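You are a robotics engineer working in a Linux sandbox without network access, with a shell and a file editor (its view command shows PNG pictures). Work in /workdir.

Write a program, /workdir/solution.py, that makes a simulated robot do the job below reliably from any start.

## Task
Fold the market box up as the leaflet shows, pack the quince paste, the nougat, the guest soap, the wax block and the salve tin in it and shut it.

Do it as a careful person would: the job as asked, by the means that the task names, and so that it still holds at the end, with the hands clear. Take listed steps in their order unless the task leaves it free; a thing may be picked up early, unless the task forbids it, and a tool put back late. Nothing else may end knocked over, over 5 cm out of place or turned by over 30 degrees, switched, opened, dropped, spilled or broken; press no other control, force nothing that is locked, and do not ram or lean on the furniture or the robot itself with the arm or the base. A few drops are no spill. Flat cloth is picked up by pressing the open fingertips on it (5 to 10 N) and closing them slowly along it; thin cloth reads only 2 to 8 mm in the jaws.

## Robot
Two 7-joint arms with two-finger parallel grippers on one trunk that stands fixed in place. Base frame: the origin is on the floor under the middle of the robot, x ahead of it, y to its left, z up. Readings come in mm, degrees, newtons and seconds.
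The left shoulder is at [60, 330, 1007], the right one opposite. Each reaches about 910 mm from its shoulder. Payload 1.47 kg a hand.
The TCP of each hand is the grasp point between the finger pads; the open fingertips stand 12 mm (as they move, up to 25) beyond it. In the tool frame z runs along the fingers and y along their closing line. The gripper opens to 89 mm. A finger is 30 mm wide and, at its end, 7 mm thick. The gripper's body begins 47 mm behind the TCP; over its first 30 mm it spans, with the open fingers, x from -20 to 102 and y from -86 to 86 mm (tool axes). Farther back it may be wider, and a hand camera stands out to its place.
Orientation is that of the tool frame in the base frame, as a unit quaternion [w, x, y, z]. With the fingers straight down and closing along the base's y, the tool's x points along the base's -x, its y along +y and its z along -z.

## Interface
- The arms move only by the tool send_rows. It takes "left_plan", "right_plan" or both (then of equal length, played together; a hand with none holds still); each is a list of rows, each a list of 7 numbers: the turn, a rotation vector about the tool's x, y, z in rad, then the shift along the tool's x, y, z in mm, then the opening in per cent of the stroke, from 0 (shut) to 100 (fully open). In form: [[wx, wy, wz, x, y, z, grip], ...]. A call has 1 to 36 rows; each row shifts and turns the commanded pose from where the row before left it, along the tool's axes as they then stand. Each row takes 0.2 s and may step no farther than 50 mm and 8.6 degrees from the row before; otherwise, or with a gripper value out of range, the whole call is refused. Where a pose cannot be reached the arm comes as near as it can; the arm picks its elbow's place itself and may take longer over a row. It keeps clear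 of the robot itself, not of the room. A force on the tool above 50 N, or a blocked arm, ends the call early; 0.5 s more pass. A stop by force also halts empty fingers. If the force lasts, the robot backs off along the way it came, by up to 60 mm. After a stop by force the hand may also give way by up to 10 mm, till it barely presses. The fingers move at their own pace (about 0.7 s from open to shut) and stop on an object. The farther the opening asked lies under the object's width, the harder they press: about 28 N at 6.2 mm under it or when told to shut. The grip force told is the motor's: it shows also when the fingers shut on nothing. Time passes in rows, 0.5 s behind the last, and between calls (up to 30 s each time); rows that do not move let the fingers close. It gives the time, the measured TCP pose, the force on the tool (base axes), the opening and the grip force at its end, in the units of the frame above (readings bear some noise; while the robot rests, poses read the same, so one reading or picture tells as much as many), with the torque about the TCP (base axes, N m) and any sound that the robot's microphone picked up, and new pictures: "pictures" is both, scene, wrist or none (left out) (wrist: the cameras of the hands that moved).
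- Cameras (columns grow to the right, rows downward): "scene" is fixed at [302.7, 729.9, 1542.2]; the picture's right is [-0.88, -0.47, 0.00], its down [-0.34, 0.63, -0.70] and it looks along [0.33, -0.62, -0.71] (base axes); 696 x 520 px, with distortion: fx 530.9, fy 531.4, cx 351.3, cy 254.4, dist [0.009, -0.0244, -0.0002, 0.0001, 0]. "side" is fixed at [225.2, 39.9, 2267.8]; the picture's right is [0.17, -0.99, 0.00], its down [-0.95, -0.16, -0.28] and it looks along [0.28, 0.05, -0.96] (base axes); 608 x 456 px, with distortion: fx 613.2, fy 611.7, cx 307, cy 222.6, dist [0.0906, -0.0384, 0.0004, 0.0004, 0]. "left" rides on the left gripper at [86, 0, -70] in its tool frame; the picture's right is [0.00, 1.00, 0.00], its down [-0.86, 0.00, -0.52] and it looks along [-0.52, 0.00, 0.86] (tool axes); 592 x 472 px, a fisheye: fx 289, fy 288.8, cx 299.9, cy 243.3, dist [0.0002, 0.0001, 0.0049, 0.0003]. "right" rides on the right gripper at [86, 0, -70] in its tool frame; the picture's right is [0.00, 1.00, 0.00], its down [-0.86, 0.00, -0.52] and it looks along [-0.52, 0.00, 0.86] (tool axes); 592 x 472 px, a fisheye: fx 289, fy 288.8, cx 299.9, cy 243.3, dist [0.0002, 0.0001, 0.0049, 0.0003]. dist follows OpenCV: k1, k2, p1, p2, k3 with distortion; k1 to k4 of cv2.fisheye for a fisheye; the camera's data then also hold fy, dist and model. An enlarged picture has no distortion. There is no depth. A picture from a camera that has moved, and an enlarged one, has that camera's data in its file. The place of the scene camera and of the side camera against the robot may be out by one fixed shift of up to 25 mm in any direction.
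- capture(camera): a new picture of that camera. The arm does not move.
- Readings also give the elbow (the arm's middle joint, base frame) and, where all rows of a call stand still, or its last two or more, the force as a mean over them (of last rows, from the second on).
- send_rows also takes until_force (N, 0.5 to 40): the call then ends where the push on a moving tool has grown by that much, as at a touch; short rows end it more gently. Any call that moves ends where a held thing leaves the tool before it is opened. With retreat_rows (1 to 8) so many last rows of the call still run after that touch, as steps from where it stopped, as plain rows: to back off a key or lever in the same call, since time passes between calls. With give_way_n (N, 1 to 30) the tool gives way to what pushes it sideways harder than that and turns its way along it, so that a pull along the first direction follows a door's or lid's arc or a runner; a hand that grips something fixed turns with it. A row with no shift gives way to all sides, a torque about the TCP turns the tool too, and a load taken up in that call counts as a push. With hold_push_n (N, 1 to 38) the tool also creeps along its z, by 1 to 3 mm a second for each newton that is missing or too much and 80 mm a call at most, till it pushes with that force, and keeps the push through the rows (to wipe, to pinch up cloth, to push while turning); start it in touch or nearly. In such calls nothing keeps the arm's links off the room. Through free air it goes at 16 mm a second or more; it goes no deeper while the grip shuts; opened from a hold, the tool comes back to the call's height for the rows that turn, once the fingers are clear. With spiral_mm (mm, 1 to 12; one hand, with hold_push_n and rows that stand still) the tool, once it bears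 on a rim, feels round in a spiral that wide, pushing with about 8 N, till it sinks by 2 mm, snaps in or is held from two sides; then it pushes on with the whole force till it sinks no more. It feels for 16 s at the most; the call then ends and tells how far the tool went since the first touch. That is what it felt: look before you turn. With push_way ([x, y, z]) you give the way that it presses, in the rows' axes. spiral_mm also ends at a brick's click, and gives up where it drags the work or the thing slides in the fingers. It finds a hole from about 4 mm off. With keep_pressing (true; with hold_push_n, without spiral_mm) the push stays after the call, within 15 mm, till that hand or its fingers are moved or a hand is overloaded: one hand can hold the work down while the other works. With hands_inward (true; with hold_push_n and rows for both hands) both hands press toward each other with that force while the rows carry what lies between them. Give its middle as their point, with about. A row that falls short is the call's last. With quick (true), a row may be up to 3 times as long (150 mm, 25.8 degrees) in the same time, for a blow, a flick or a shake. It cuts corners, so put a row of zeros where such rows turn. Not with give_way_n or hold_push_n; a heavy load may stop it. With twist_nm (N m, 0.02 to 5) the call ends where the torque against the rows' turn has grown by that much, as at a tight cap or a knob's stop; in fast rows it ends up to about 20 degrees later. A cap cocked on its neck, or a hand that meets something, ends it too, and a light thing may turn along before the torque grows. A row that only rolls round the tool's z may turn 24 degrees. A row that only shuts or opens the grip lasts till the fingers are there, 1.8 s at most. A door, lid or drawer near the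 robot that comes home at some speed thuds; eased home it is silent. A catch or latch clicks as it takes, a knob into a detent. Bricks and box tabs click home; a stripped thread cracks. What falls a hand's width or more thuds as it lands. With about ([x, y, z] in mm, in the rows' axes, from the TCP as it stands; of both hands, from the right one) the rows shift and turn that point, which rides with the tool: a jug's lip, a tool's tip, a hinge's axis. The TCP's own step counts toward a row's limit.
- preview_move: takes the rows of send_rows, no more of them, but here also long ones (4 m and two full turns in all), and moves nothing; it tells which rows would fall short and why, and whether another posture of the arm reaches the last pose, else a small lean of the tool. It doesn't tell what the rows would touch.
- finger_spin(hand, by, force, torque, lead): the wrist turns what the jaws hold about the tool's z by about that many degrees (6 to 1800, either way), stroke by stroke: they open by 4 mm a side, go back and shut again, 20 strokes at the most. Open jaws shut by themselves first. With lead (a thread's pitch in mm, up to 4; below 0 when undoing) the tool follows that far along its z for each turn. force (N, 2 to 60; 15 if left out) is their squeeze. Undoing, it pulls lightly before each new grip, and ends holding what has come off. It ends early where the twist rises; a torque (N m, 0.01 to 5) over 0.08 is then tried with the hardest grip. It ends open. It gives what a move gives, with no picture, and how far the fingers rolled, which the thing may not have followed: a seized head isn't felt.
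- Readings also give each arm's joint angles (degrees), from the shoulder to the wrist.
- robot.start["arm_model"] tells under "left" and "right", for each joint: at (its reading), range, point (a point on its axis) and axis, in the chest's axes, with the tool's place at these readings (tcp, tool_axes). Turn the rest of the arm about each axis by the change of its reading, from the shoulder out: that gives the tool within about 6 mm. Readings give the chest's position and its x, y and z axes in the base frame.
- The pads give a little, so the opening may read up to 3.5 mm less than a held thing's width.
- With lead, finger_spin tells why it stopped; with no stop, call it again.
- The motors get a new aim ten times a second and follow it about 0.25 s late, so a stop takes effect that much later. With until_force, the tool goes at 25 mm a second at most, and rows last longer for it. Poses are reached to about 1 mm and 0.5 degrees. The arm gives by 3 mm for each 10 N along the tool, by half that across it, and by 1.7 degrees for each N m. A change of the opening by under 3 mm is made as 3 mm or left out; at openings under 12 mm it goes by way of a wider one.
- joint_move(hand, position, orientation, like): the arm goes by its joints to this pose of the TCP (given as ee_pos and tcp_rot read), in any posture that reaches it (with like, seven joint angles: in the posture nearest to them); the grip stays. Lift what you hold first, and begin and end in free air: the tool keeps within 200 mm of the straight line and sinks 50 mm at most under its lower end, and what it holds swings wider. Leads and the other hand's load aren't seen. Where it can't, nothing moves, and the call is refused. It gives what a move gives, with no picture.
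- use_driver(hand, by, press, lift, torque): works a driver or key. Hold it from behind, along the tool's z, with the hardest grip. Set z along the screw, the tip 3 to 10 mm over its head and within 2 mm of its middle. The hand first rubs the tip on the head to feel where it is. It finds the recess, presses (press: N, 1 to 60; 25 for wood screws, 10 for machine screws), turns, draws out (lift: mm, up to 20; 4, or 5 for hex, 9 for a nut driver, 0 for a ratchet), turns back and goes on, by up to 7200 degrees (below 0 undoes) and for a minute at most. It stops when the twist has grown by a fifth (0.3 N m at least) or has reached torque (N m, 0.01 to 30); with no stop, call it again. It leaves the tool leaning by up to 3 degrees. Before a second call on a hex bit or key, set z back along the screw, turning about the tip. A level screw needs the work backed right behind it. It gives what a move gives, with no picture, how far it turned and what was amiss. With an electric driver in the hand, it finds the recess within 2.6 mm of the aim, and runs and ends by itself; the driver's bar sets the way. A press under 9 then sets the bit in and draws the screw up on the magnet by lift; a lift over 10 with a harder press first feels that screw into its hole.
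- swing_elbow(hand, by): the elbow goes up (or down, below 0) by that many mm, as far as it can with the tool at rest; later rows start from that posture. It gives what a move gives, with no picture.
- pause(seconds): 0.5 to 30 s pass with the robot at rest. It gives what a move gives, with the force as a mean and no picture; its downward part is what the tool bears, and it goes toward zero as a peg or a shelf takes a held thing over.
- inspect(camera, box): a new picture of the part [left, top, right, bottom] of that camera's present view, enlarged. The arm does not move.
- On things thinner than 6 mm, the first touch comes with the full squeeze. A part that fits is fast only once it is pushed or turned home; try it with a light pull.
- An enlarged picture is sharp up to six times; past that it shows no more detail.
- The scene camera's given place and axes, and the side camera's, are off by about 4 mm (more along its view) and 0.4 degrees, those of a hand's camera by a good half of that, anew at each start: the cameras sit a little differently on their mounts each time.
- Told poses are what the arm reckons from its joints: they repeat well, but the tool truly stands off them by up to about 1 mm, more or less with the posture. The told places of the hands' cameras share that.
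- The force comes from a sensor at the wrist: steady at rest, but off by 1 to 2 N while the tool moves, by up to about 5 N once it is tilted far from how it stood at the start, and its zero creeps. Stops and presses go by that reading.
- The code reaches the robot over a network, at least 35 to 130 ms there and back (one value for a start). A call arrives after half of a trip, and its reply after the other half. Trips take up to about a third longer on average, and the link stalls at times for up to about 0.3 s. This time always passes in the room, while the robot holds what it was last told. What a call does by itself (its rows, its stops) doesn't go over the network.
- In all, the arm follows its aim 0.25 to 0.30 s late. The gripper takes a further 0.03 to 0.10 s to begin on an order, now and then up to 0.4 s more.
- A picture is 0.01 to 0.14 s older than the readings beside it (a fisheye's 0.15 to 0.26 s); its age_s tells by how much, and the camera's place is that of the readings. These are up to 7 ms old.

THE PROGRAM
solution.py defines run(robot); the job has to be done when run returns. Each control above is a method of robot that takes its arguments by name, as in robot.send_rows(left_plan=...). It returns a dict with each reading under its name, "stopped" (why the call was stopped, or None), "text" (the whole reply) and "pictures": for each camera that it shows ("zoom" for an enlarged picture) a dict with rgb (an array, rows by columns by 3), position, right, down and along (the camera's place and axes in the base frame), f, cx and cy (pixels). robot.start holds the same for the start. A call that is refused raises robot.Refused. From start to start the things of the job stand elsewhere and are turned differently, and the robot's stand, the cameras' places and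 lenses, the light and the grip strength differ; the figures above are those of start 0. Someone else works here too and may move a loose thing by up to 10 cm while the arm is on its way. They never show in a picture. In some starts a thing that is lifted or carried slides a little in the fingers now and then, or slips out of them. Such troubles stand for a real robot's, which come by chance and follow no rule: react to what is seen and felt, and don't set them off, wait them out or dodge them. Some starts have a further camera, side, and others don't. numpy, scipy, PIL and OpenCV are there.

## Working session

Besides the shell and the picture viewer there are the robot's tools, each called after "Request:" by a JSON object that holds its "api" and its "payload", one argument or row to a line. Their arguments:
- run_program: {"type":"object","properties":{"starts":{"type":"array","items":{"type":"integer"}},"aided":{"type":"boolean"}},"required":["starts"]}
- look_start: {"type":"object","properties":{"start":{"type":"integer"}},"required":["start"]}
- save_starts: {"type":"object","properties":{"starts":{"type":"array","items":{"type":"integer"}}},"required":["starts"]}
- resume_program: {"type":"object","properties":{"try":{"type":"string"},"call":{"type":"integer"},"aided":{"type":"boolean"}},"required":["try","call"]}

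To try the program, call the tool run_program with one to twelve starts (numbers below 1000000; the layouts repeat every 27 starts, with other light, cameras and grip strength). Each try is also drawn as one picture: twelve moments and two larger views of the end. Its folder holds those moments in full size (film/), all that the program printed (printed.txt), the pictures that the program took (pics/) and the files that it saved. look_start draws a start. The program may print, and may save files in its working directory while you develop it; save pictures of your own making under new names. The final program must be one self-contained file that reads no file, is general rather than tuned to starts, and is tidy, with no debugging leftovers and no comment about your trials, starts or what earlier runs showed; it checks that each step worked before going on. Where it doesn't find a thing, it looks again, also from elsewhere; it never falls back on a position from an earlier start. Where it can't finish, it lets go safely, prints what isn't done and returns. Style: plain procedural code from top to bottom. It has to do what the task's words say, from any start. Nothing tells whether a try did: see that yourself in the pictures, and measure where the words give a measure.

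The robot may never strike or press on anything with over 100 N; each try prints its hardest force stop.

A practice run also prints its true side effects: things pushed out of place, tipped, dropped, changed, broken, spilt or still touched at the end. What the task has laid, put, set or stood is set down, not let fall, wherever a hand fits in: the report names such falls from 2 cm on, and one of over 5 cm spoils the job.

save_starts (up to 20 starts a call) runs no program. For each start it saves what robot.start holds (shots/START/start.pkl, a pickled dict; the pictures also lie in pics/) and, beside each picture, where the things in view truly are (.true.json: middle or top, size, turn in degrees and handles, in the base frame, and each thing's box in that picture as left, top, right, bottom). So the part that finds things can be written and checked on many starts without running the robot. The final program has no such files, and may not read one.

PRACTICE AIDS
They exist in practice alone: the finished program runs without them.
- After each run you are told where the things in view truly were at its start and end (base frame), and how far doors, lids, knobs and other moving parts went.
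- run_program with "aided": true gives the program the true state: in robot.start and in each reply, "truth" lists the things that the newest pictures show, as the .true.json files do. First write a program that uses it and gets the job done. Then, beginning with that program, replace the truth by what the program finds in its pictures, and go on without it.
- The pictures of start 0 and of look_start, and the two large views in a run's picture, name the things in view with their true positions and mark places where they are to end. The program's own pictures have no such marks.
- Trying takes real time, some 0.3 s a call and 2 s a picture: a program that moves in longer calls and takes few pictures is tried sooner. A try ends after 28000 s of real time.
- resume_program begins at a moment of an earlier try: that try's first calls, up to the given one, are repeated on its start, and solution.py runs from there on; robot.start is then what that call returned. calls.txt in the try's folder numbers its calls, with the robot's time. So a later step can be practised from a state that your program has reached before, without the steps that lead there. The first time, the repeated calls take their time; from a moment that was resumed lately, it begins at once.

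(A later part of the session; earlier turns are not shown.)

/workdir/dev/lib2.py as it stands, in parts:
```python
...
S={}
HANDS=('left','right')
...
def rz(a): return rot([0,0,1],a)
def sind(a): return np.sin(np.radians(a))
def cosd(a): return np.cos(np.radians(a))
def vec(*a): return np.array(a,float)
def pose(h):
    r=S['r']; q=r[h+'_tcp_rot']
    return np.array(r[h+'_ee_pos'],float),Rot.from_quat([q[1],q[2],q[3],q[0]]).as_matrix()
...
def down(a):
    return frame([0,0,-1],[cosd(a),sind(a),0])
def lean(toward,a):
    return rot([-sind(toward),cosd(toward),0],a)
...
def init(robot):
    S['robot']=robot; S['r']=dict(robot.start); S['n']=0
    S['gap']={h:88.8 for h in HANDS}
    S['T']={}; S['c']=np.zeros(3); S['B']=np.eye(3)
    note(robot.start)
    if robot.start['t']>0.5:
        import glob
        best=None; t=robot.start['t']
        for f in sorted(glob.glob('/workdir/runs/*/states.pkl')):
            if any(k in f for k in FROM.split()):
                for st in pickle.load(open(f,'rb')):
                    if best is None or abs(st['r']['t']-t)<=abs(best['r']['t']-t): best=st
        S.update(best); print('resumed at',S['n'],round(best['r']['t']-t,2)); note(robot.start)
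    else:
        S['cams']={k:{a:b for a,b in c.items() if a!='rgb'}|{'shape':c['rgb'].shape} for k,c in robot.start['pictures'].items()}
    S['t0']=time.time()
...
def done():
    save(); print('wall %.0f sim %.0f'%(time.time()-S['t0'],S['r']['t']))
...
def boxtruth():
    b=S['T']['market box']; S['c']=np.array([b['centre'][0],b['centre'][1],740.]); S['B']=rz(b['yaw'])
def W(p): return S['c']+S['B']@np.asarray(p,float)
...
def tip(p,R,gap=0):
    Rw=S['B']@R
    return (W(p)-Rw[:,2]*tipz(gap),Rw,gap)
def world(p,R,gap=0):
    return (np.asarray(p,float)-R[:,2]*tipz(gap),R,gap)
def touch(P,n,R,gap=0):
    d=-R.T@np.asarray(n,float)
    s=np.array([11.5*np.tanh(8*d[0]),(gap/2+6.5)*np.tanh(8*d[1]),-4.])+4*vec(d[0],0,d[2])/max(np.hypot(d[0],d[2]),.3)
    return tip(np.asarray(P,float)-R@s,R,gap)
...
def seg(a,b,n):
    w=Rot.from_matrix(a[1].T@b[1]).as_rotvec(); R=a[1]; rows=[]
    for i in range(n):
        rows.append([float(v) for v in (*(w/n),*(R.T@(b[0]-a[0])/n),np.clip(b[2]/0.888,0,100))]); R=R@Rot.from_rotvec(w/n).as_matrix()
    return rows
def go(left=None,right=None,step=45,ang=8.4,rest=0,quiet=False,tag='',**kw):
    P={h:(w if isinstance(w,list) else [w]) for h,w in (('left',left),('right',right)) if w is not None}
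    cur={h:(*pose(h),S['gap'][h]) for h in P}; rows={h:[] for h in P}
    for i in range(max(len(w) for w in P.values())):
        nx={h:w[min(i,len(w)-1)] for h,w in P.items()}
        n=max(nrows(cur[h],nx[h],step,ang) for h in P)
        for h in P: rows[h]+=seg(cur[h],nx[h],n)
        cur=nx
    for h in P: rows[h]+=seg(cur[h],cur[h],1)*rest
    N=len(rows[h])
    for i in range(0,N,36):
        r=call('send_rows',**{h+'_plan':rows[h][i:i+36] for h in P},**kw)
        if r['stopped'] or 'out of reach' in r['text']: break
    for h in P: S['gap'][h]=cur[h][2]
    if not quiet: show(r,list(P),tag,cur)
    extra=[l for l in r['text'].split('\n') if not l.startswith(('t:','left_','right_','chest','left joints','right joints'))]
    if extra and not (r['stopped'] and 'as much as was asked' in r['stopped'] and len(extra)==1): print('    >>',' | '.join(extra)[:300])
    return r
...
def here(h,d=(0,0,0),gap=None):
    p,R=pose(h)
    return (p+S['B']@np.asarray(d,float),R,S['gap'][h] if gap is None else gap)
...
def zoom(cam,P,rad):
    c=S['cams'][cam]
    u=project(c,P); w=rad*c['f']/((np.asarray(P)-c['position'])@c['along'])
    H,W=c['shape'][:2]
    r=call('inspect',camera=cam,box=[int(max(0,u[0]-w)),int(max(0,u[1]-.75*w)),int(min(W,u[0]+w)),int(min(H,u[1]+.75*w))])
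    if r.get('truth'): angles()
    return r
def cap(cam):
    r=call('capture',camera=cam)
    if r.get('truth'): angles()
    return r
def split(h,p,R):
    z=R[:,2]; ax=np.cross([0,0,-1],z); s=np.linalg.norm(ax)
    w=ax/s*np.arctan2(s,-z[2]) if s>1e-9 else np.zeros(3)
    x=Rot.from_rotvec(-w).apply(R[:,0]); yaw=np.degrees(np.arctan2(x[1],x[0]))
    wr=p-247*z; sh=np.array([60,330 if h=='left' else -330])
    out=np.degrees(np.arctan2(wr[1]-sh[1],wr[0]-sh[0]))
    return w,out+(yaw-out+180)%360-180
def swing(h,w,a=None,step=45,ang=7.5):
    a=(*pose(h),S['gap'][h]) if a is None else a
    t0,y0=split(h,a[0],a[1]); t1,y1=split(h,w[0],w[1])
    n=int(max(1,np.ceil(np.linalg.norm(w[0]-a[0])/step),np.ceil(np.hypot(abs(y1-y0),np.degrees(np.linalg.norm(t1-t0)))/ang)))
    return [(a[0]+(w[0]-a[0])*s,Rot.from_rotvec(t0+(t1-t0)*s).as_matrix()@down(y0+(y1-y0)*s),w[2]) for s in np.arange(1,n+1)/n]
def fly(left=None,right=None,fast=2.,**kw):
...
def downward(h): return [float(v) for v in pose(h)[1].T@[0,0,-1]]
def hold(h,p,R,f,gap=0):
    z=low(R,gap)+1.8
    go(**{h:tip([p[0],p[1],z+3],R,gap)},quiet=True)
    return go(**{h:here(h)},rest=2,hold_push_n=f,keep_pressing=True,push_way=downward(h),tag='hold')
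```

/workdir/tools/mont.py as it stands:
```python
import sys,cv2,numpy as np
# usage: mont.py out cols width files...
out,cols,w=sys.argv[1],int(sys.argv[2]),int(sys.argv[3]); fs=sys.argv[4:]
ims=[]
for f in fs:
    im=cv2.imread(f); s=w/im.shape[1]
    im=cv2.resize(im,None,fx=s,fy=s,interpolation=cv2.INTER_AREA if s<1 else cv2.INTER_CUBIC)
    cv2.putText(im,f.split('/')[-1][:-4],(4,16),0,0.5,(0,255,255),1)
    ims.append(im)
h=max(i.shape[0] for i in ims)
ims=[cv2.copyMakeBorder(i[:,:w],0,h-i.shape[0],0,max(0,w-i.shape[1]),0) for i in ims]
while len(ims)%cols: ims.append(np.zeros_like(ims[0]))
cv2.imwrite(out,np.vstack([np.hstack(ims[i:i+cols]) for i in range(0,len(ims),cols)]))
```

```bash
cd /workdir; python - <<'EOF'
s=open('dev/lib2.py').read()
s=s.replace("""    t0,y0=split(h,a[0],a[1]); t1,y1=split(h,w[0],w[1])
""","""    t0,y0=split(h,a[0],a[1],S['r'][h+'_joint angles'][6]*(1 if h=='left' else -1) if first else 0); t1,y1=split(h,w[0],w[1])
""").replace("""    a=(*pose(h),S['gap'][h]) if a is None else a
""","""    first=a is None
    a=(*pose(h),S['gap'][h]) if first else a
""").replace("def split(h,p,R):","def split(h,p,R,near=0):").replace("return w,out+(yaw-out+180)%360-180","return w,out+near+(yaw-out-near+180)%360-180")
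s+='''
def finger(P,toward,R,gap):
    # the middle of the tip of the finger that lies toward the given side is at P
    y=R[:,1]*np.sign(R[:,1]@np.asarray(toward,float))
    return tip(np.asarray(P,float)-y*(gap/2+3.3),R,gap)
def look(P=(0,0,20),rad=150,cam='scene'): return zoom(cam,W(P),rad)
'''
open('dev/lib2.py','w').write(s)
EOF
cat > dev/s1.py <<'EOF'
def cage(path):
    boxtruth(); c0=S['c'].copy(); a0=S['T']['market box']['yaw']
    pts={'left':vec(-122.5,132.5,0),'right':vec(101,-137,0)}; off={'left':vec(-12,5,0),'right':vec(8,-8,0)}
    def at(h,c,a,z,o=0): return world(c+rz(a)@(pts[h]+o*off[h])+[0,0,z],down(a))
    fly(**{h:at(h,c0,a0,50,1) for h in HANDS})
    go(**{h:at(h,c0,a0,5,1) for h in HANDS})
    z={}
    for h in HANDS:
        go(**{h:at(h,c0,a0,-5,1)},step=3,until_force=3)
        z[h]=pose(h)[0][2]-at(h,c0,a0,0)[0][2]-1.5
    way={h:[at(h,c0,a0,z[h])] for h in HANDS}
    q=np.array([[c0[0],c0[1],a0]]+path)
    for i in range(len(q)-1):
        for s in np.linspace(0,1,9)[1:]:
            p=q[i]+(q[i+1]-q[i])*s
            for h in HANDS: way[h].append(at(h,vec(p[0],p[1],740),p[2],z[h]))
    go(**way,step=25,ang=5,rest=1)
    go(**{h:[at(h,vec(p[0],p[1],740),p[2],z[h]+1,.4),at(h,vec(p[0],p[1],740),p[2],70,.4)] for h in HANDS})
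    cap('scene'); boxtruth()
def side_up(sg):
    h,o=('left','right') if sg<0 else ('right','left')
    out=90-90*sg
    RH=lean(180-out,20)@down(90) if sg<0 else lean(180-out,14)@down(90)
    def R_(a): return lean(out,np.interp(a,[60,150],[35,5]))@down(np.interp(a,[40,110],[180-out,90]))
    def corner(x,z): return tip(vec(sg*x,-52,z)-R_(0)[:,0]*14,R_(0))
    def arc(a,r=36):
        u=vec(sg*cosd(a),0,sind(a)); n=vec(sg*sind(a),0,-cosd(a))
        return touch(vec(sg*86.3,np.interp(a,[50,130],[-52,5]),1)+r*u+n,n,R_(a))
    fly(**{o:[here(o,(0,0,30)),tip([-sg*22,25,80],RH)],h:[here(h,(0,0,30)),corner(165,80)]})
    hold(o,[-sg*22,25],RH,20)
    go(**{h:[corner(150,-27),corner(121,-27),corner(121,-10),corner(121,10)]+[arc(a) for a in range(40,171,10)]+[arc(178)]},step=30,rest=2,tag='side')
    look()
    go(**{h:[arc(a) for a in (160,140,120)]+[tip([sg*115,0,80],R_(150))]})
    look()
def ear_in(sg,e,top=160):
    h='left' if sg<0 else 'right'
    R=lean(90-90*sg,5)@down(90)
    def at(b,z=14):
        d=vec(-sg*sind(b),e*cosd(b),0); m=vec(sg*cosd(b),e*sind(b),0)
        return tip(vec(sg*86.3,e*67.6,z)+36*d+15*m,R)
    go(**{h:[at(-75,75),at(-75)]+[at(b) for b in np.linspace(-50,top,9)]},rest=1,tag='ear')
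    look()
    go(**{h:[at(top-30),at(top-60),at(70,30),at(70,75)]})
    look()
EOF
cat > dev/m.py <<'EOF'
def run(robot):
    init(robot)
    cage([[412,40,-90]])
    side_up(-1)
    ear_in(-1,-1); ear_in(-1,1)
    done()
EOF
cat dev/lib2.py dev/s1.py dev/m.py > solution.py
```

```text
(no output)
```

Request:
{"api": "run_program", "payload": {
  "starts": [0],
  "aided": true
}}

```text
start 0: the program ran to its end; ended at 36 s after 22 calls; force stops 0; side effects: market box is still touched; picture: runs/017_start0/film.png
truly, at the start (base frame, mm): market box middle [598.0, 13.0, 741.0], turned -31.0 degrees; quince paste middle [572.0, -224.0, 750.0], turned 167.0 degrees; market box inside top [599.0, 14.0, 742.0], turned -31.0 degrees; nougat middle [752.0, -178.0, 750.0], turned -158.0 degrees; guest soap middle [674.0, -334.0, 750.0], turned 112.0 degrees; wax block middle [673.0, 368.0, 750.0], turned 31.0 degrees; salve tin middle [662.0, 502.0, 750.0], turned 63.0 degrees; market box left side middle [503.0, 71.0, 741.0], turned to -0.0 degrees (shut 90.0, open 0.0); market box left back ear middle [553.0, 152.0, 741.0], turned to 0.0 degrees (shut 90.0, open 0.0); market box left front ear middle [452.0, -12.0, 741.0], turned to -0.0 degrees (shut 90.0, open 0.0); market box left lid wing middle [611.0, 229.0, 741.0], turned to 0.0 degrees (shut 90.0, open 0.0); market box back wall middle [648.0, 95.0, 741.0], turned to -0.0 degrees (shut 90.0, open 0.0); market box front wall middle [548.0, -69.0, 741.0], turned to -0.0 degrees (shut 90.0, open 0.0); market box lid middle [696.0, 173.0, 741.0], turned to 0.0 degrees (shut 90.0, open 0.0); market box wall top middle [533.0, -93.0, 741.0], turned to -0.0 degrees (shut 90.0,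 open 0.0); market box inner wall middle [519.0, -117.0, 741.0], turned to -0.0 degrees (shut 90.0, open 0.0)
truly, at the end (base frame, mm): market box middle [428.0, 42.0, 741.0], turned -88.0 degrees; quince paste middle [572.0, -224.0, 750.0], turned 167.0 degrees; market box inside top [430.0, 42.0, 742.0], turned -88.0 degrees; nougat middle [752.0, -178.0, 750.0], turned -158.0 degrees; guest soap middle [674.0, -334.0, 750.0], turned 112.0 degrees; wax block middle [673.0, 368.0, 750.0], turned 31.0 degrees; salve tin middle [662.0, 502.0, 750.0], turned 63.0 degrees; market box left back ear middle [498.0, 109.0, 772.0], turned to 81.3 degrees (shut 90.0, open 0.0); market box back wall middle [524.0, 44.0, 741.0], turned to 0.1 degrees (shut 90.0, open 0.0); market box right side middle [431.0, -70.0, 741.0], turned to 0.2 degrees (shut 90.0, open 0.0); market box right back ear middle [527.0, -67.0, 741.0], turned to 0.1 degrees (shut 90.0, open 0.0); market box left side middle [426.0, 134.0, 766.0], turned to 77.0 degrees (shut 90.0, open 0.0); market box front wall middle [332.0, 39.0, 741.0], turned to -0.9 degrees (shut 90.0, open 0.0); market box left front ear middle [354.0, 104.0, 772.0], turned to 79.6 degrees (shut 90.0, open 0.0); market box right front ear middle [334.0, -72.0, 741.0], turned to 0.0 degrees (shut 90.0, open 0.0); market box left lid wing middle [616.0, 148.0, 741.0], turned to 0.0 degrees (shut 90.0, open 0.0)
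truly, parts that move: market box left side turns from 90 (shut) to 0 (open) degrees: -0 at the start, -0 to 162.6 on the way, 77 at the end; market box left back ear turns from 90 (shut) to 0 (open) degrees: 0 at the start, -79.6 to 158.4 on the way, 81.3 at the end; market box left front ear turns from 90 (shut) to 0 (open) degrees: -0 at the start, -75.9 to 155 on the way, 79.6 at the end; market box left lid wing turns from 90 (shut) to 0 (open) degrees: 0 at the start, 0 to 0 on the way, 0 at the end; market box back wall turns from 90 (shut) to 0 (open) degrees: -0 at the start, -0.1 to 0.1 on the way, 0.1 at the end; market box front wall turns from 90 (shut) to 0 (open) degrees: -0 at the start, -0.9 to -0 on the way, -0.9 at the end; market box lid turns from 90 (shut) to 0 (open) degrees: 0 at the start, 0 to 0 on the way, 0 at the end; market box wall top turns from 90 (shut) to 0 (open) degrees: -0 at the start, -0.1 to -0 on the way, -0.1 at the end
#1 3s  L [-135.1,138.4,49.4] F[0.3,-0.2,0.0] g0.0 R [107.9,-144.2,50.3] F[-0.4,0.0,-0.4] g0.0 
#2 4s  L [-133.9,136.6,5.4] F[0.1,0.2,0.6] g0.0 R [109.9,-144.7,5.7] F[0.0,0.4,-0.2] g0.0 
#3 5s  L [-134.1,137.6,-0.8] F[0.3,-0.1,0.3] g0.0 STOP
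#4 6s  R [109.8,-145.3,-0.3] F[-0.0,-0.1,0.3] g0.0 STOP
#5 11s  L [-122.4,102.4,1.2] F[-1.1,2.6,7.6] g0.0 err[0.4,1.7,3.5] R [-239.9,-229.2,-0.2] F[0.3,-0.1,0.1] g0.0 
#6 12s  L [-124.4,104.2,65.9] F[0.1,0.2,0.0] g0.0 err[-0.7,-1.5,-4.1] R [-239.8,-233.5,70.6] F[0.1,0.2,-0.4] g0.0 
    box [423.0, 41.0, 741.0] -88.0 tilt 0 fw=-1
#8 14s  L [-176.3,-51.4,72.6] F[1.0,-0.8,0.1] g0.0 R [21.8,25.5,79.4] F[0.2,0.2,-0.4] g0.0 
#10 17s hold R [21.7,25.6,2.3] F[4.0,-5.3,17.8] g0.0 err[-0.5,0.8,-4.5] 
#11 24s side L [-54.8,7.6,11.1] F[-16.3,-3.0,18.1] g0.0 err[-6.9,2.5,7.6] 
    box [428.0, 40.0, 741.0] -88.0 tilt 0 ls=163 lbe=-80 lfe=-76 fw=-1
#13 25s  L [-108.6,-2.2,72.7] F[-0.4,-0.4,0.0] g0.0 err[6.1,-2.2,-7.3] 
    box [428.0, 40.0, 741.0] -88.0 tilt 0 ls=84 lbe=-38 lfe=-36 fw=-1
#15 29s ear L [-60.1,-39.1,14.0] F[1.0,-0.0,0.4] g0.0 
    box [428.0, 41.0, 741.0] -88.0 tilt 0 ls=83 lbe=-38 lfe=155 fw=-1
#17 30s  L [-57.5,-94.5,74.9] F[0.4,-0.0,0.0] g0.0 
    box [428.0, 41.0, 741.0] -88.0 tilt 0 ls=83 lfe=80 fw=-1
#19 34s ear L [-59.2,39.0,14.3] F[0.8,0.1,0.4] g0.0 
    box [428.0, 42.0, 741.0] -88.0 tilt 0 ls=78 lbe=158 lfe=80 fw=-1
#21 36s  L [-58.6,94.3,74.4] F[-0.1,-0.1,-0.1] g0.0 
    box [428.0, 42.0, 741.0] -88.0 tilt 0 ls=77 lbe=81 lfe=80 fw=-1
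wall 108 sim 36
```

```bash
cd /workdir; python - <<'EOF'
s=open('dev/lib2.py').read()
s=s.replace("def go(left=None,right=None,step=45,ang=8.4,rest=0,quiet=False,tag='',**kw):","def go(left=None,right=None,step=45,ang=8.4,rest=0,quiet=False,tag='',cont=False,**kw):")
s=s.replace("cur={h:(*pose(h),S['gap'][h]) for h in P}; rows","cur={h:S['aim'][h] if cont else (*pose(h),S['gap'][h]) for h in P}; rows")
s=s.replace("for h in P: S['gap'][h]=cur[h][2]","for h in P: S['gap'][h]=cur[h][2]; S['aim'][h]=cur[h]")
s=s.replace("S['T']={};","S['aim']={}; S['T']={};")
open('dev/lib2.py','w').write(s)
s=open('dev/s1.py').read()
s=s[:s.index('def side_up')]
s+='''def side_up(sg,top=178):
    h,o=('left','right') if sg<0 else ('right','left')
    out=90-90*sg
    RH=lean(180-out,15)@down(180-out)
    def R_(a): return lean(out,np.interp(a,[60,150],[35,5]))@down(np.interp(a,[40,110],[180-out,90]))
    def corner(x,z): return tip(vec(sg*x,-52,z)-R_(0)[:,0]*14,R_(0))
    def arc(a,r=36):
        u=vec(sg*cosd(a),0,sind(a)); n=vec(sg*sind(a),0,-cosd(a))
        return touch(vec(sg*86.3,np.interp(a,[50,110],[-52,5]),1)+r*u+n,n,R_(a))
    fly(**{o:[here(o,(0,0,30)),tip([-sg*25,25,80],RH)],h:[here(h,(0,0,60)),corner(175,80)]})
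    hold(o,[-sg*25,25],RH,20)
    go(**{h:[corner(150,-27),corner(121,-27),corner(121,-10),corner(121,10)]+[arc(a) for a in range(40,top,12)]+[arc(top)]},step=30,rest=1,tag='side')
    go(**{h:[arc(a) for a in (top-20,top-40,110)]+[tip([sg*115,0,80],R_(150))]},cont=True)
    look(); boxtruth()
def ear_in(sg,e):
    h='left' if sg<0 else 'right'
    R=down(90)
    def at(b,z=16,gap=50):
        d=vec(-sg*sind(b),e*cosd(b),0); m=vec(sg*cosd(b),e*sind(b),0)
        return finger(vec(sg*86.3,e*67.6,z)+36*d+m*np.interp(b,[60,90,150],[17,16,8]),(-sg,0,0),R,gap)
    def shut(gap,z=16): return tip([sg*(87.5-gap/2),e*36,z],R,gap)
    go(**{h:[at(-75,75),at(-75)]+[at(b) for b in np.linspace(-50,130,7)]+[shut(g) for g in (36,26,18,12)]},rest=1,tag='ear')
    look()
    go(**{h:[shut(26),shut(40),at(125,30),at(90,75)]})
    look(); boxtruth()
def front():
    RH=lean(90,20)@down(90)
    def lift(a,dx=0):
        k=np.clip((a-50)/38,0,1)
        R=lean(-90,20*k)@lean(0,55*(1-k))@down(180)
        return finger(vec(71-21*k+dx,-70.7-82*cosd(a)-4-4*k,0.9+82*sind(a)-27*(1-k)),(0,1,0),R,48)
    def roll(b):
        l=np.interp(b,[110,160],[20,0]); R=lean(-90,l)@down(180)
        P=vec(np.interp(b,[0,70],[50,0]),-70.7+5.7*sind(b/2)+38*sind(b)-cosd(b),51.3+5.7*cosd(b/2)+38*cosd(b)+sind(b))
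        gap=48 if b<90 else min(48,(P[1]+72.2)/cosd(l))
        return finger(P+[0,-3.5*cosd(b)*(1 if b<90 else 1),0],(0,1,0),R,gap)
    w=lift(-10,40)
    fly(left=[here('left',(0,0,70)),tip([0,28,80],RH,30)],right=[here('right',(0,0,30)),(w[0]+[0,0,110],w[1],48)])
    hold('left',[0,28],RH,22,30)
    go(right=[w,lift(-10)]+[lift(a) for a in range(0,91,10)],step=30,tag='up')
    look((0,-40,30))
    for a,b in ((0,45),(45,90),(90,135),(135,180)):
        go(right=[roll(x) for x in np.arange(a+7.5,b+1,7.5)],step=30,tag='roll %d'%b,cont=True)
        look((0,-40,30))
    w=S['aim']['right']
    go(right=(w[0],w[1],0),rest=2,cont=True)
    look((0,-40,30))
'''
open('dev/s1.py','w').write(s)
EOF
cat > dev/m.py <<'EOF'
def run(robot):
    init(robot)
    cage([[402,40,-90]])
    for sg in (-1,1):
        side_up(sg)
        ear_in(sg,-1); ear_in(sg,1)
    front()
    done()
EOF
cat dev/lib2.py dev/s1.py dev/m.py > solution.py
```

```text
(no output)
```

Request:
{"api": "run_program", "payload": {
  "starts": [0],
  "aided": true
}}

```text
start 0: the program ran to its end; ended at 80 s after 50 calls; force stops 0; side effects: market box is still touched; market box front is still touched; market box inner is still touched; picture: runs/018_start0/film.png
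truly, at the start (base frame, mm): market box middle [598.0, 13.0, 741.0], turned -31.0 degrees; quince paste middle [572.0, -224.0, 750.0], turned 167.0 degrees; market box inside top [599.0, 14.0, 742.0], turned -31.0 degrees; nougat middle [752.0, -178.0, 750.0], turned -158.0 degrees; guest soap middle [674.0, -334.0, 750.0], turned 112.0 degrees; wax block middle [673.0, 368.0, 750.0], turned 31.0 degrees; salve tin middle [662.0, 502.0, 750.0], turned 63.0 degrees; market box left side middle [503.0, 71.0, 741.0], turned to -0.0 degrees (shut 90.0, open 0.0); market box left back ear middle [553.0, 152.0, 741.0], turned to 0.0 degrees (shut 90.0, open 0.0); market box left front ear middle [452.0, -12.0, 741.0], turned to -0.0 degrees (shut 90.0, open 0.0); market box left lid wing middle [611.0, 229.0, 741.0], turned to 0.0 degrees (shut 90.0, open 0.0); market box back wall middle [648.0, 95.0, 741.0], turned to -0.0 degrees (shut 90.0, open 0.0); market box front wall middle [548.0, -69.0, 741.0], turned to -0.0 degrees (shut 90.0, open 0.0); market box lid middle [696.0, 173.0, 741.0], turned to 0.0 degrees (shut 90.0, open 0.0); market box wall top middle [533.0, -93.0, 741.0], turned to -0.0 degrees (shut 90.0, open 0.0); market box inner wall middle [519.0, -117.0, 741.0], turned to -0.0 degrees (shut 90.0, open 0.0)
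truly, at the end (base frame, mm): market box middle [427.0, 42.0, 741.0], turned -89.0 degrees; quince paste middle [572.0, -224.0, 750.0], turned 167.0 degrees; market box inside top [428.0, 42.0, 742.0], turned -89.0 degrees; nougat middle [752.0, -178.0, 750.0], turned -158.0 degrees; guest soap middle [674.0, -334.0, 750.0], turned 112.0 degrees; wax block middle [673.0, 368.0, 750.0], turned 31.0 degrees; salve tin middle [662.0, 502.0, 750.0], turned 63.0 degrees; market box wall top middle [384.0, 41.0, 782.0], turned to 112.9 degrees (shut 90.0, open 0.0); market box front wall middle [369.0, 41.0, 763.0], turned to 121.0 degrees (shut 90.0, open 0.0); market box inner wall middle [404.0, 42.0, 763.0], turned to -13.2 degrees (shut 90.0, open 0.0); market box back wall middle [523.0, 44.0, 741.0], turned to -0.2 degrees (shut 90.0, open 0.0); market box right back ear middle [497.0, -35.0, 778.0], turned to 88.3 degrees (shut 90.0, open 0.0); market box left back ear middle [493.0, 121.0, 778.0], turned to 91.0 degrees (shut 90.0, open 0.0); market box right front ear middle [390.0, -56.0, 764.0], turned to 172.0 degrees (shut 90.0, open 0.0); market box left front ear middle [386.0, 139.0, 764.0], turned to 172.0 degrees (shut 90.0, open 0.0); market box right side middle [428.0, -59.0, 762.0], turned to 54.6 degrees (shut 90.0, open 0.0)
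truly, parts that move: market box left side turns from 90 (shut) to 0 (open) degrees: -0 at the start, -0 to 162.3 on the way, 74.8 at the end; market box left back ear turns from 90 (shut) to 0 (open) degrees: 0 at the start, -76.9 to 170.6 on the way, 91 at the end; market box left front ear turns from 90 (shut) to 0 (open) degrees: -0 at the start, -74.4 to 172 on the way, 172 at the end; market box left lid wing turns from 90 (shut) to 0 (open) degrees: 0 at the start, 0 to 0 on the way, 0 at the end; market box back wall turns from 90 (shut) to 0 (open) degrees: -0 at the start, -0.3 to 0.1 on the way, -0.2 at the end; market box front wall turns from 90 (shut) to 0 (open) degrees: -0 at the start, -1.1 to 123.8 on the way, 121 at the end; market box lid turns from 90 (shut) to 0 (open) degrees: 0 at the start, -0.1 to 0 on the way, -0.1 at the end; market box wall top turns from 90 (shut) to 0 (open) degrees: -0 at the start, -0 to 112.9 on the way, 112.9 at the end
 F[-0.1,0.2,0.0] g49.7 
    box [420.0, 42.0, 741.0] -88.0 tilt 0 ls=82 lfe=90 fw=-1
#18 34s ear L [-82.5,36.1,16.0] F[-1.1,-0.7,0.2] g10.3 
    box [420.0, 42.0, 741.0] -88.0 tilt 0 ls=91 lbe=171 lfe=90 fw=-1
#20 36s  L [-78.3,84.1,75.6] F[0.0,0.0,-0.1] g50.4 
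    box [422.0, 44.0, 741.0] -90.0 tilt 0 ls=76 lbe=92 lfe=90 fw=-1
#22 39s  L [-24.9,24.6,79.8] F[0.5,-0.1,-0.1] g0.0 R [189.0,-56.5,61.2] F[0.2,-0.2,-0.1] g0.0 err[2.4,-4.2,-10.8] 
#24 42s hold L [-25.0,25.8,4.8] F[-2.7,-7.4,21.6] g0.0 err[1.1,-0.1,-3.0] 
#25 48s side R [54.7,8.3,11.3] F[17.0,-4.7,18.3] g0.0 err[6.6,3.4,7.8] 
#26 49s  R [114.9,0.2,79.7] F[0.3,0.1,-0.2] g0.0 
    box [425.0, 45.0, 741.0] -89.0 tilt 0 ls=76 lbe=91 lfe=90 fw=-1 rfe=-35 rs=83 rbe=-37
#28 53s ear R [82.0,-36.0,15.9] F[0.6,0.4,-0.1] g11.5 
    box [426.0, 44.0, 741.0] -89.0 tilt 0 ls=76 lbe=91 lfe=90 fw=-1 rfe=168 rs=91 rbe=-36
#30 55s  R [78.5,-83.4,75.2] F[0.5,0.3,-0.5] g50.4 
    box [426.0, 44.0, 741.0] -89.0 tilt 0 ls=76 lbe=91 lfe=90 fw=-1 rfe=89 rs=83
#32 59s ear R [81.9,35.1,16.2] F[1.3,1.0,-0.2] g11.3 
    box [426.0, 44.0, 741.0] -89.0 tilt 0 ls=76 lbe=91 lfe=90 fw=-1 rfe=89 rs=92 rbe=170
#34 61s  R [78.3,83.6,74.9] F[0.5,0.3,-0.1] g49.9 
    box [428.0, 41.0, 741.0] -87.0 tilt 0 ls=76 lbe=91 lfe=90 fw=-1 rfe=89 rs=76 rbe=89
#36 63s  L [-1.7,23.0,67.3] F[-0.2,1.0,0.6] g29.9 err[-1.6,-4.7,-12.8] R [110.1,-181.9,69.7] F[0.1,-0.2,-0.3] g47.1 
#38 66s hold L [0.7,27.9,5.7] F[-4.4,-5.6,21.3] g31.3 err[0.7,0.7,-3.5] 
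#39 71s up R [49.7,-104.4,73.0] F[-0.1,-0.8,-0.3] g46.7 
    box [429.0, 43.0, 741.0] -89.0 tilt 0 ls=76 lbe=91 fw=86 wt=4 iw=4 rfe=89 rs=76 rbe=88
#41 73s roll 45 R [17.9,-71.0,74.6] F[0.9,-1.4,1.6] g47.1 
    box [429.0, 42.0, 741.0] -89.0 tilt 0 ls=75 lbe=91 fw=100 wt=10 iw=8 rfe=127 rs=74 rbe=88
#43 75s roll 90 R [-1.9,-53.8,49.7] F[0.4,-0.5,4.8] g47.6 err[-1.9,-0.4,2.1] 
    box [430.0, 42.0, 741.0] -89.0 tilt 0 lbe=91 lfe=156 fw=120 wt=12 iw=10 rfe=156 rs=66 rbe=88
#45 77s roll 135 R [-2.7,-48.7,31.2] F[0.0,6.1,10.2] g36.8 err[-2.5,6.6,7.2] 
    box [430.0, 42.0, 741.0] -89.0 tilt 0 lbe=91 lfe=172 fw=124 wt=94 iw=5 rfe=172 rs=61 rbe=88
#47 79s roll 180 R [-2.9,-42.7,34.3] F[4.8,22.9,29.3] g15.2 err[-2.5,23.7,21.2] 
    box [428.0, 42.0, 741.0] -89.0 tilt 0 lbe=91 lfe=172 fw=121 wt=112 iw=-13 rfe=172 rs=55 rbe=88
#49 80s  R [-3.0,-44.4,34.3] F[4.8,21.0,30.1] g15.2 err[-2.7,22.0,21.2] 
    box [427.0, 42.0, 741.0] -89.0 tilt 0 lbe=91 lfe=172 fw=121 wt=113 iw=-13 rfe=172 rs=55 rbe=88
wall 201 sim 80
```

```bash
cd /workdir; python - <<'EOF'
s=open('dev/s1.py').read()
s=s.replace("def side_up(sg,top=178):","def side_up(sg,top=144):")
s=s.replace("""    look()
    go(**{h:[shut(26),shut(40),at(125,30),at(90,75)]})
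    look(); boxtruth()""","""    go(**{h:[shut(24),shut(24,70)]},quiet=True)
    if e>0: look(); boxtruth()""")
s=s.replace("[at(-75,75),at(-75)]+[at(b) for b in np.linspace(-50,130,7)]","[at(-20,70),at(-20)]+[at(b) for b in np.linspace(10,130,5)]")
s=s.replace("RH=lean(90,20)@down(90)","RH=lean(90,10)@down(90)")
s=s.replace("tip([0,28,80],RH,30)]","tip([0,67,75],RH,88.8)]")
s=s.replace("""    hold('left',[0,28],RH,22,30)
""","""    go(left=[tip([0,67,z],RH,g) for z,g in ((58,88.8),(53,88.8),(49,82),(46,76),(43,70),(41,64))]+[tip([0,57,40],RH,64)],step=8,tag='ears')
    go(left=here('left'),rest=2,hold_push_n=27,keep_pressing=True,push_way=downward('left'),tag='hold')
    look((0,0,30))
""")
s=s.replace("[here(h,(0,0,60)),corner(175,80)]","[lift(h,100),corner(175,80)]").replace("[here(o,(0,0,30)),tip(","[lift(o,90),tip(")
s=s.replace("here('left',(0,0,70))","lift('left',90)").replace("here('right',(0,0,30))","lift('right',90)").replace("def lift(a,dx=0)","def up(a,dx=0)").replace("w=lift(-10,40)","w=up(-10,40)").replace("[w,lift(-10)]+[lift(a) for","[w,up(-10)]+[up(a) for")
open('dev/s1.py','w').write(s)
s=open('dev/lib2.py').read()
s+='''def lift(h,z):
    p,R=pose(h)
    return (p+[0,0,max(5,740+z-(p+R[:,2]*25)[2])],R,S['gap'][h])
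'''
open('dev/lib2.py','w').write(s)
EOF
cat dev/lib2.py dev/s1.py dev/m.py > solution.py
```

```text
(no output)
```

Request:
{"api": "run_program", "payload": {
  "starts": [0],
  "aided": true
}}

```text
start 0: the program ran to its end; ended at 72 s after 45 calls; force stops 1, the hardest at 50 N; side effects: market box flap is still touched; picture: runs/019_start0/film.png
truly, at the start (base frame, mm): market box middle [598.0, 13.0, 741.0], turned -31.0 degrees; quince paste middle [572.0, -224.0, 750.0], turned 167.0 degrees; market box inside top [599.0, 14.0, 742.0], turned -31.0 degrees; nougat middle [752.0, -178.0, 750.0], turned -158.0 degrees; guest soap middle [674.0, -334.0, 750.0], turned 112.0 degrees; wax block middle [673.0, 368.0, 750.0], turned 31.0 degrees; salve tin middle [662.0, 502.0, 750.0], turned 63.0 degrees; market box left side middle [503.0, 71.0, 741.0], turned to -0.0 degrees (shut 90.0, open 0.0); market box left back ear middle [553.0, 152.0, 741.0], turned to 0.0 degrees (shut 90.0, open 0.0); market box left front ear middle [452.0, -12.0, 741.0], turned to -0.0 degrees (shut 90.0, open 0.0); market box left lid wing middle [611.0, 229.0, 741.0], turned to 0.0 degrees (shut 90.0, open 0.0); market box back wall middle [648.0, 95.0, 741.0], turned to -0.0 degrees (shut 90.0, open 0.0); market box front wall middle [548.0, -69.0, 741.0], turned to -0.0 degrees (shut 90.0, open 0.0); market box lid middle [696.0, 173.0, 741.0], turned to 0.0 degrees (shut 90.0, open 0.0); market box wall top middle [533.0, -93.0, 741.0], turned to -0.0 degrees (shut 90.0, open 0.0); market box inner wall middle [519.0, -117.0, 741.0], turned to -0.0 degrees (shut 90.0, open 0.0)
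truly, at the end (base frame, mm): market box middle [181.0, 12.0, 165.0], turned -84.0 degrees; quince paste middle [572.0, -224.0, 750.0], turned 167.0 degrees; market box inside top [179.0, 12.0, 166.0], turned -84.0 degrees; nougat middle [752.0, -178.0, 750.0], turned -158.0 degrees; guest soap middle [674.0, -334.0, 750.0], turned 112.0 degrees; wax block middle [673.0, 368.0, 750.0], turned 31.0 degrees; salve tin middle [662.0, 502.0, 750.0], turned 63.0 degrees; market box lid flap middle [95.0, -27.0, 422.0], turned to -1.4 degrees (shut 90.0, open 0.0); market box left lid wing middle [106.0, 85.0, 354.0], turned to 1.2 degrees (shut 90.0, open 0.0); market box lid middle [117.0, -15.0, 339.0], turned to -2.2 degrees (shut 90.0, open 0.0)
truly, parts that move: market box left side turns from 90 (shut) to 0 (open) degrees: -0 at the start, -0 to 139.2 on the way, 64.4 at the end; market box left back ear turns from 90 (shut) to 0 (open) degrees: 0 at the start, -5.7 to 81.2 on the way, 42.5 at the end; market box left front ear turns from 90 (shut) to 0 (open) degrees: -0 at the start, -5.7 to -0 on the way, -0 at the end; market box left lid wing turns from 90 (shut) to 0 (open) degrees: 0 at the start, 0 to 1.4 on the way, 1.2 at the end; market box back wall turns from 90 (shut) to 0 (open) degrees: -0 at the start, -6.8 to -0 on the way, -6.4 at the end; market box front wall turns from 90 (shut) to 0 (open) degrees: -0 at the start, -0.9 to -0 on the way, -0.5 at the end; market box lid turns from 90 (shut) to 0 (open) degrees: 0 at the start, -2.3 to 0 on the way, -2.2 at the end; market box wall top turns from 90 (shut) to 0 (open) degrees: -0 at the start, -0.1 to -0 on the way, -0.1 at the end
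.3,-0.1,-0.5] g0.0 err[110.6,-10.0,-28.4] 
    >> stops so far: 1, the hardest at 50 N
    box [393.0, 27.0, 728.0] -73.0 tilt 37 ls=64 lbe=43 bw=-7 l=-1
#25 48s ear R [81.7,-35.7,16.5] F[0.3,-0.1,0.1] g12.0 
    >> stops so far: 1, the hardest at 50 N
    >> stops so far: 1, the hardest at 50 N
#27 53s ear R [82.1,35.8,15.6] F[0.5,0.2,0.6] g12.0 STOP
    >> stops so far: 1, the hardest at 50 N | stopped in row 16 (right hand): the held thing left the tool; the commanded pose is now the measured one
    >> stops so far: 1, the hardest at 50 N
    box [361.0, 72.0, 703.0] -84.0 tilt 38 ls=64 lbe=42 llw=1 bw=-6 l=-2 rbe=-14
#30 58s  L [3.0,60.7,81.4] F[-0.1,0.2,0.4] g88.8 err[2.2,-7.1,6.5] R [110.2,-156.3,71.2] F[0.2,-0.1,0.0] g48.1 err[-2.2,26.3,3.3] 
    >> right hand out of reach, approached as far as the arm can: row 8 (row 8: the arm would meet the robot's body; short by 26.0 mm and 9.0 degrees) | heard: thud | stops so far: 1, the hardest at 50 N
#31 60s ears L [-0.7,56.5,39.7] F[0.2,0.6,0.4] g63.9 
    >> stops so far: 1, the hardest at 50 N
#32 62s hold L [0.0,57.3,21.8] F[0.3,0.9,0.5] g63.9 err[0.7,0.8,-17.9] 
    >> stops so far: 1, the hardest at 50 N
    box [180.0, 11.0, 165.0] -84.0 tilt 116 lf=-1
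#34 63s up R [110.4,-173.0,-0.3] F[0.3,0.1,-0.1] g48.1 err[79.2,-60.7,-81.8] 
    >> right hand out of reach, approached as far as the arm can: row 3 (row 3: the arm would meet the robot's body; short by 13.0 mm and 1.0 degrees) | stops so far: 1, the hardest at 50 N
    box [180.0, 11.0, 165.0] -84.0 tilt 116 llw=1 l=-2 lf=-1
#36 65s roll 45 R [84.4,-138.9,18.8] F[0.4,-0.0,-0.5] g48.1 err[85.3,-60.5,-63.9] 
    >> stops so far: 1, the hardest at 50 N
    box [180.0, 12.0, 165.0] -84.0 tilt 116 l=-2 lf=-1
#38 67s roll 90 R [47.8,-131.7,13.9] F[0.3,-0.1,-0.1] g48.1 err[66.6,-70.1,-41.6] 
    >> stops so far: 1, the hardest at 50 N
    box [181.0, 12.0, 165.0] -84.0 tilt 116 llw=1 l=-2 lf=-1
#40 69s roll 135 R [30.4,-141.4,1.1] F[0.5,-0.2,-0.4] g34.7 err[50.3,-77.0,-32.5] 
    >> stops so far: 1, the hardest at 50 N
    box [181.0, 12.0, 165.0] -84.0 tilt 116 llw=1 l=-2 lf=-1
#42 70s roll 180 R [25.1,-156.4,-1.8] F[0.3,-0.2,-0.8] g8.7 err[44.5,-80.0,-26.4] 
    >> stops so far: 1, the hardest at 50 N
    box [181.0, 12.0, 165.0] -84.0 tilt 116 llw=1 l=-2 lf=-1
#44 72s  R [25.5,-156.3,-1.6] F[0.4,-0.1,-0.7] g0.0 err[44.5,-80.1,-26.5] 
    >> stops so far: 1, the hardest at 50 N
    box [181.0, 12.0, 165.0] -84.0 tilt 116 llw=1 l=-2 lf=-1
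wall 163 sim 72
```

```bash
cd /workdir; grep -v 'stops so far: 1, the hardest at 50 N$' runs/019_start0/printed.txt | head -32 | cut -c1-220
```

```text
#1 3s  L [-135.1,138.4,49.4] F[0.3,-0.2,0.0] g0.0 R [107.9,-144.2,50.3] F[-0.4,0.0,-0.4] g0.0 
#2 4s  L [-133.9,136.6,5.4] F[0.1,0.2,0.6] g0.0 R [109.9,-144.7,5.7] F[0.0,0.4,-0.2] g0.0 
#3 5s  L [-134.1,137.6,-0.8] F[0.3,-0.1,0.3] g0.0 STOP
#4 6s  R [109.8,-145.3,-0.3] F[-0.0,-0.1,0.3] g0.0 STOP
#5 11s  L [-130.7,97.0,1.2] F[-0.5,3.2,7.6] g0.0 err[0.8,1.4,3.5] R [-248.6,-234.2,0.0] F[0.5,-0.2,0.0] g0.0 err[-1.4,0.7,1.8] 
#6 12s  L [-132.9,99.3,65.9] F[0.2,0.1,0.1] g0.0 err[-0.7,-1.2,-4.1] R [-248.0,-238.9,70.1] F[0.1,0.1,-0.7] g0.0 
    box [413.0, 41.0, 741.0] -88.0 tilt 0 fw=-1
#8 14s  L [-186.9,-51.7,72.1] F[1.2,-0.7,-0.2] g0.0 R [24.3,26.3,79.9] F[0.0,0.5,-0.1] g0.0 
#10 16s hold R [24.2,25.2,5.3] F[5.4,-7.2,22.1] g0.0 err[-0.3,1.2,-2.7] 
#11 21s side L [-65.7,5.8,24.6] F[-4.6,-1.1,3.6] g0.0 err[-1.4,0.7,2.4] 
#12 23s  L [-115.0,0.4,80.4] F[0.4,-0.0,-0.1] g0.0 
    box [417.0, 43.0, 741.0] -89.0 tilt 0 ls=70 fw=-1
#14 27s ear L [-81.8,-36.3,16.3] F[-1.2,0.7,-0.4] g12.4 
#16 32s ear L [-81.3,36.2,15.6] F[-0.7,0.8,0.3] g11.5 
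    box [390.0, 28.0, 741.0] -69.0 tilt 0 ls=64 lbe=43 llw=1
#19 37s  L [-25.2,24.7,80.0] F[0.2,-0.7,0.2] g0.0 R [187.6,-52.5,62.6] F[0.1,-0.0,-0.3] g0.0 err[1.2,-0.4,-9.4] 
#21 39s hold L [-24.1,25.9,-0.9] F[-4.4,-4.2,14.6] g0.0 err[0.1,-0.4,-8.2] 
#22 40s side R [172.6,-52.9,8.2] F[1.2,-1.2,3.0] g0.0 STOP
    >> stops so far: 1, the hardest at 50 N | stopped in row 4 (right hand): the force on the tool passed its limit at 50 N (the readings are from after the stop); the commanded pose is now the measured one
#23 42s  R [213.4,-9.2,56.1] F[0.3,-0.1,-0.5] g0.0 err[110.6,-10.0,-28.4] 
    box [393.0, 27.0, 728.0] -73.0 tilt 37 ls=64 lbe=43 bw=-7 l=-1
#25 48s ear R [81.7,-35.7,16.5] F[0.3,-0.1,0.1] g12.0 
#27 53s ear R [82.1,35.8,15.6] F[0.5,0.2,0.6] g12.0 STOP
    >> stops so far: 1, the hardest at 50 N | stopped in row 16 (right hand): the held thing left the tool; the commanded pose is now the measured one
    box [361.0, 72.0, 703.0] -84.0 tilt 38 ls=64 lbe=42 llw=1 bw=-6 l=-2 rbe=-14
#30 58s  L [3.0,60.7,81.4] F[-0.1,0.2,0.4] g88.8 err[2.2,-7.1,6.5] R [110.2,-156.3,71.2] F[0.2,-0.1,0.0] g48.1 err[-2.2,26.3,3.3] 
#31 60s ears L [-0.7,56.5,39.7] F[0.2,0.6,0.4] g63.9 
#32 62s hold L [0.0,57.3,21.8] F[0.3,0.9,0.5] g63.9 err[0.7,0.8,-17.9] 
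    box [180.0, 11.0, 165.0] -84.0 tilt 116 lf=-1
#34 63s up R [110.4,-173.0,-0.3] F[0.3,0.1,-0.1] g48.1 err[79.2,-60.7,-81.8] 
    box [180.0, 11.0, 165.0] -84.0 tilt 116 llw=1 l=-2 lf=-1
#36 65s roll 45 R [84.4,-138.9,18.8] F[0.4,-0.0,-0.5] g48.1 err[85.3,-60.5,-63.9] 
```

```bash
cd /workdir; cat > dev/m.py <<'EOF'
def prev(h,ws):
    cur=(*pose(h),S['gap'][h]); rows=[]
    for w in ws: rows+=seg(cur,w,1); cur=w
    r=S['robot'].preview_move(**{h+'_plan':rows})
    return r['text']
def run(robot):
    init(robot)
    fly(right=world([400,-200,900],down(60),48))
    S['B']=rz(-90)
    first=True
    for cx in (345,380,412):
        for cy in (-60,40,140):
            S['c']=vec(cx,cy,740); out=[]
            for d,l in ((0,55),(0,40),(25,55),(-25,45)):
                R=lean(d,l)@down(180+d)
                w=finger(vec(100,-155,-40),(0,1,0),R,48); w2=finger(vec(71,-155,-26),(0,1,0),R,48)
                t=prev('right',[(w[0]+[0,0,110],w[1],48),w,w2])
                if first: print(t); first=False
                out.append('body' if 'body' in t else 'short' if 'short' in t else 'ok')
            for l in (20,10):
                R=lean(-90,l)@down(180)
                t=prev('right',[finger(vec(50,-80,85),(0,1,0),R,48),finger(vec(0,-30,50),(0,1,0),R,48)])
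                out.append('body' if 'body' in t else 'short' if 'short' in t else 'ok')
            for y in (-140,):
                t=prev('right',[tip(vec(100,y,60),down(90)),tip(vec(100,y,0),down(90))])
                out.append('body' if 'body' in t else 'short' if 'short' in t else 'ok')
            print(cx,cy,out)
    done()
EOF
cat dev/lib2.py dev/s1.py dev/m.py > solution.py; python tools/mont.py view/a.png 2 800 shots/11/pics/000_side.png shots/11/pics/000_scene.png
```

```text
(no output)
```

Request:
{"api": "run_program", "payload": {
  "starts": [11]
}}

```text
start 11: the program ran to its end; ended at 7 s after 64 calls; force stops 0; side effects: none; picture: runs/020_start11/film.png
truly, at the start (base frame, mm): market box middle [490.0, -111.0, 741.0], turned 12.0 degrees; quince paste middle [719.0, -424.0, 750.0], turned -180.0 degrees; market box inside top [490.0, -109.0, 742.0], turned 12.0 degrees; nougat middle [677.0, -297.0, 750.0], turned 27.0 degrees; guest soap middle [630.0, -427.0, 750.0], turned -119.0 degrees; wax block middle [499.0, 371.0, 750.0], turned -34.0 degrees; salve tin middle [502.0, 265.0, 750.0], turned -16.0 degrees; market box right lid wing middle [550.0, 97.0, 741.0], turned to 0.0 degrees (shut 90.0, open 0.0); market box right back ear middle [579.0, 6.0, 741.0], turned to 0.0 degrees (shut 90.0, open 0.0); market box lid flap middle [433.0, 158.0, 741.0], turned to 0.0 degrees (shut 90.0, open 0.0); box leaflet middle [856.0, 14.0, 873.0], turned -90.0 degrees; market box lid middle [451.0, 73.0, 741.0], turned to -0.0 degrees (shut 90.0, open 0.0); market box left front ear middle [401.0, -229.0, 741.0], turned to -0.0 degrees (shut 90.0, open 0.0); market box back wall middle [470.0, -17.0,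 741.0], turned to -0.0 degrees (shut 90.0, open 0.0); market box left side middle [381.0, -134.0, 741.0], turned to -0.0 degrees (shut 90.0, open 0.0); market box inner wall middle [522.0, -259.0, 741.0], turned to -0.0 degrees (shut 90.0, open 0.0)
truly, at the end (base frame, mm): market box middle [490.0, -111.0, 741.0], turned 12.0 degrees; quince paste middle [719.0, -424.0, 750.0], turned -180.0 degrees; market box inside top [490.0, -109.0, 742.0], turned 12.0 degrees; nougat middle [677.0, -297.0, 750.0], turned 27.0 degrees; guest soap middle [630.0, -427.0, 750.0], turned -119.0 degrees; wax block middle [499.0, 371.0, 750.0], turned -34.0 degrees; salve tin middle [502.0, 265.0, 750.0], turned -16.0 degrees; market box left front ear middle [401.0, -229.0, 741.0], turned to -0.0 degrees (shut 90.0, open 0.0); market box left side middle [381.0, -134.0, 741.0], turned to -0.0 degrees (shut 90.0, open 0.0); market box front wall middle [510.0, -205.0, 741.0], turned to -0.0 degrees (shut 90.0, open 0.0); market box wall top middle [516.0, -232.0, 741.0], turned to -0.0 degrees (shut 90.0, open 0.0); market box inner wall middle [522.0, -259.0, 741.0], turned to -0.0 degrees (shut 90.0, open 0.0); market box left back ear middle [361.0, -41.0, 741.0], turned to 0.0 degrees (shut 90.0, open 0.0); market box back wall middle [470.0, -17.0, 741.0], turned to -0.0 degrees (shut 90.0, open 0.0); market box right lid wing middle [550.0, 97.0, 741.0], turned to 0.0 degrees (shut 90.0, open 0.0); market box right front ear middle [619.0, -183.0, 741.0], turned to -0.0 degrees (shut 90.0, open 0.0)
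truly, parts that move: market box right lid wing turns from 90 (shut) to 0 (open) degrees: 0 at the start, 0 to 0 on the way, 0 at the end; market box right back ear turns from 90 (shut) to 0 (open) degrees: 0 at the start, 0 to 0 on the way, 0 at the end; market box lid flap turns from 90 (shut) to 0 (open) degrees: 0 at the start, 0 to 0 on the way, 0 at the end; market box lid turns from 90 (shut) to 0 (open) degrees: -0 at the start, -0 to -0 on the way, -0 at the end; market box left front ear turns from 90 (shut) to 0 (open) degrees: -0 at the start, -0 to -0 on the way, -0 at the end; market box back wall turns from 90 (shut) to 0 (open) degrees: -0 at the start, -0 to -0 on the way, -0 at the end; market box left side turns from 90 (shut) to 0 (open) degrees: -0 at the start, -0 to -0 on the way, -0 at the end; market box inner wall turns from 90 (shut) to 0 (open) degrees: -0 at the start, -0 to -0 on the way, -0 at the end
#1 2s  R [400.3,-200.5,900.3] F[-0.1,-0.1,0.1] g47.7 
right hand would fall short: row 1, 2, 3 (row 1: joint 4 at its end (1 is at the shoulder); short by 92.0 mm and 22.0 degrees; no clear posture reaches the last pose from here)
345 -60 ['short', 'short', 'body', 'short', 'ok', 'ok', 'ok']
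345 40 ['body', 'body', 'body', 'short', 'ok', 'ok', 'ok']
345 140 ['body', 'body', 'body', 'body', 'ok', 'ok', 'ok']
380 -60 ['body', 'short', 'body', 'short', 'ok', 'ok', 'ok']
380 40 ['body', 'body', 'body', 'body', 'ok', 'ok', 'ok']
380 140 ['body', 'body', 'body', 'body', 'ok', 'ok', 'ok']
412 -60 ['body', 'body', 'ok', 'short', 'ok', 'ok', 'ok']
412 40 ['body', 'ok', 'ok', 'body', 'ok', 'ok', 'ok']
412 140 ['body', 'ok', 'ok', 'body', 'ok', 'ok', 'ok']
wall 40 sim 2
```

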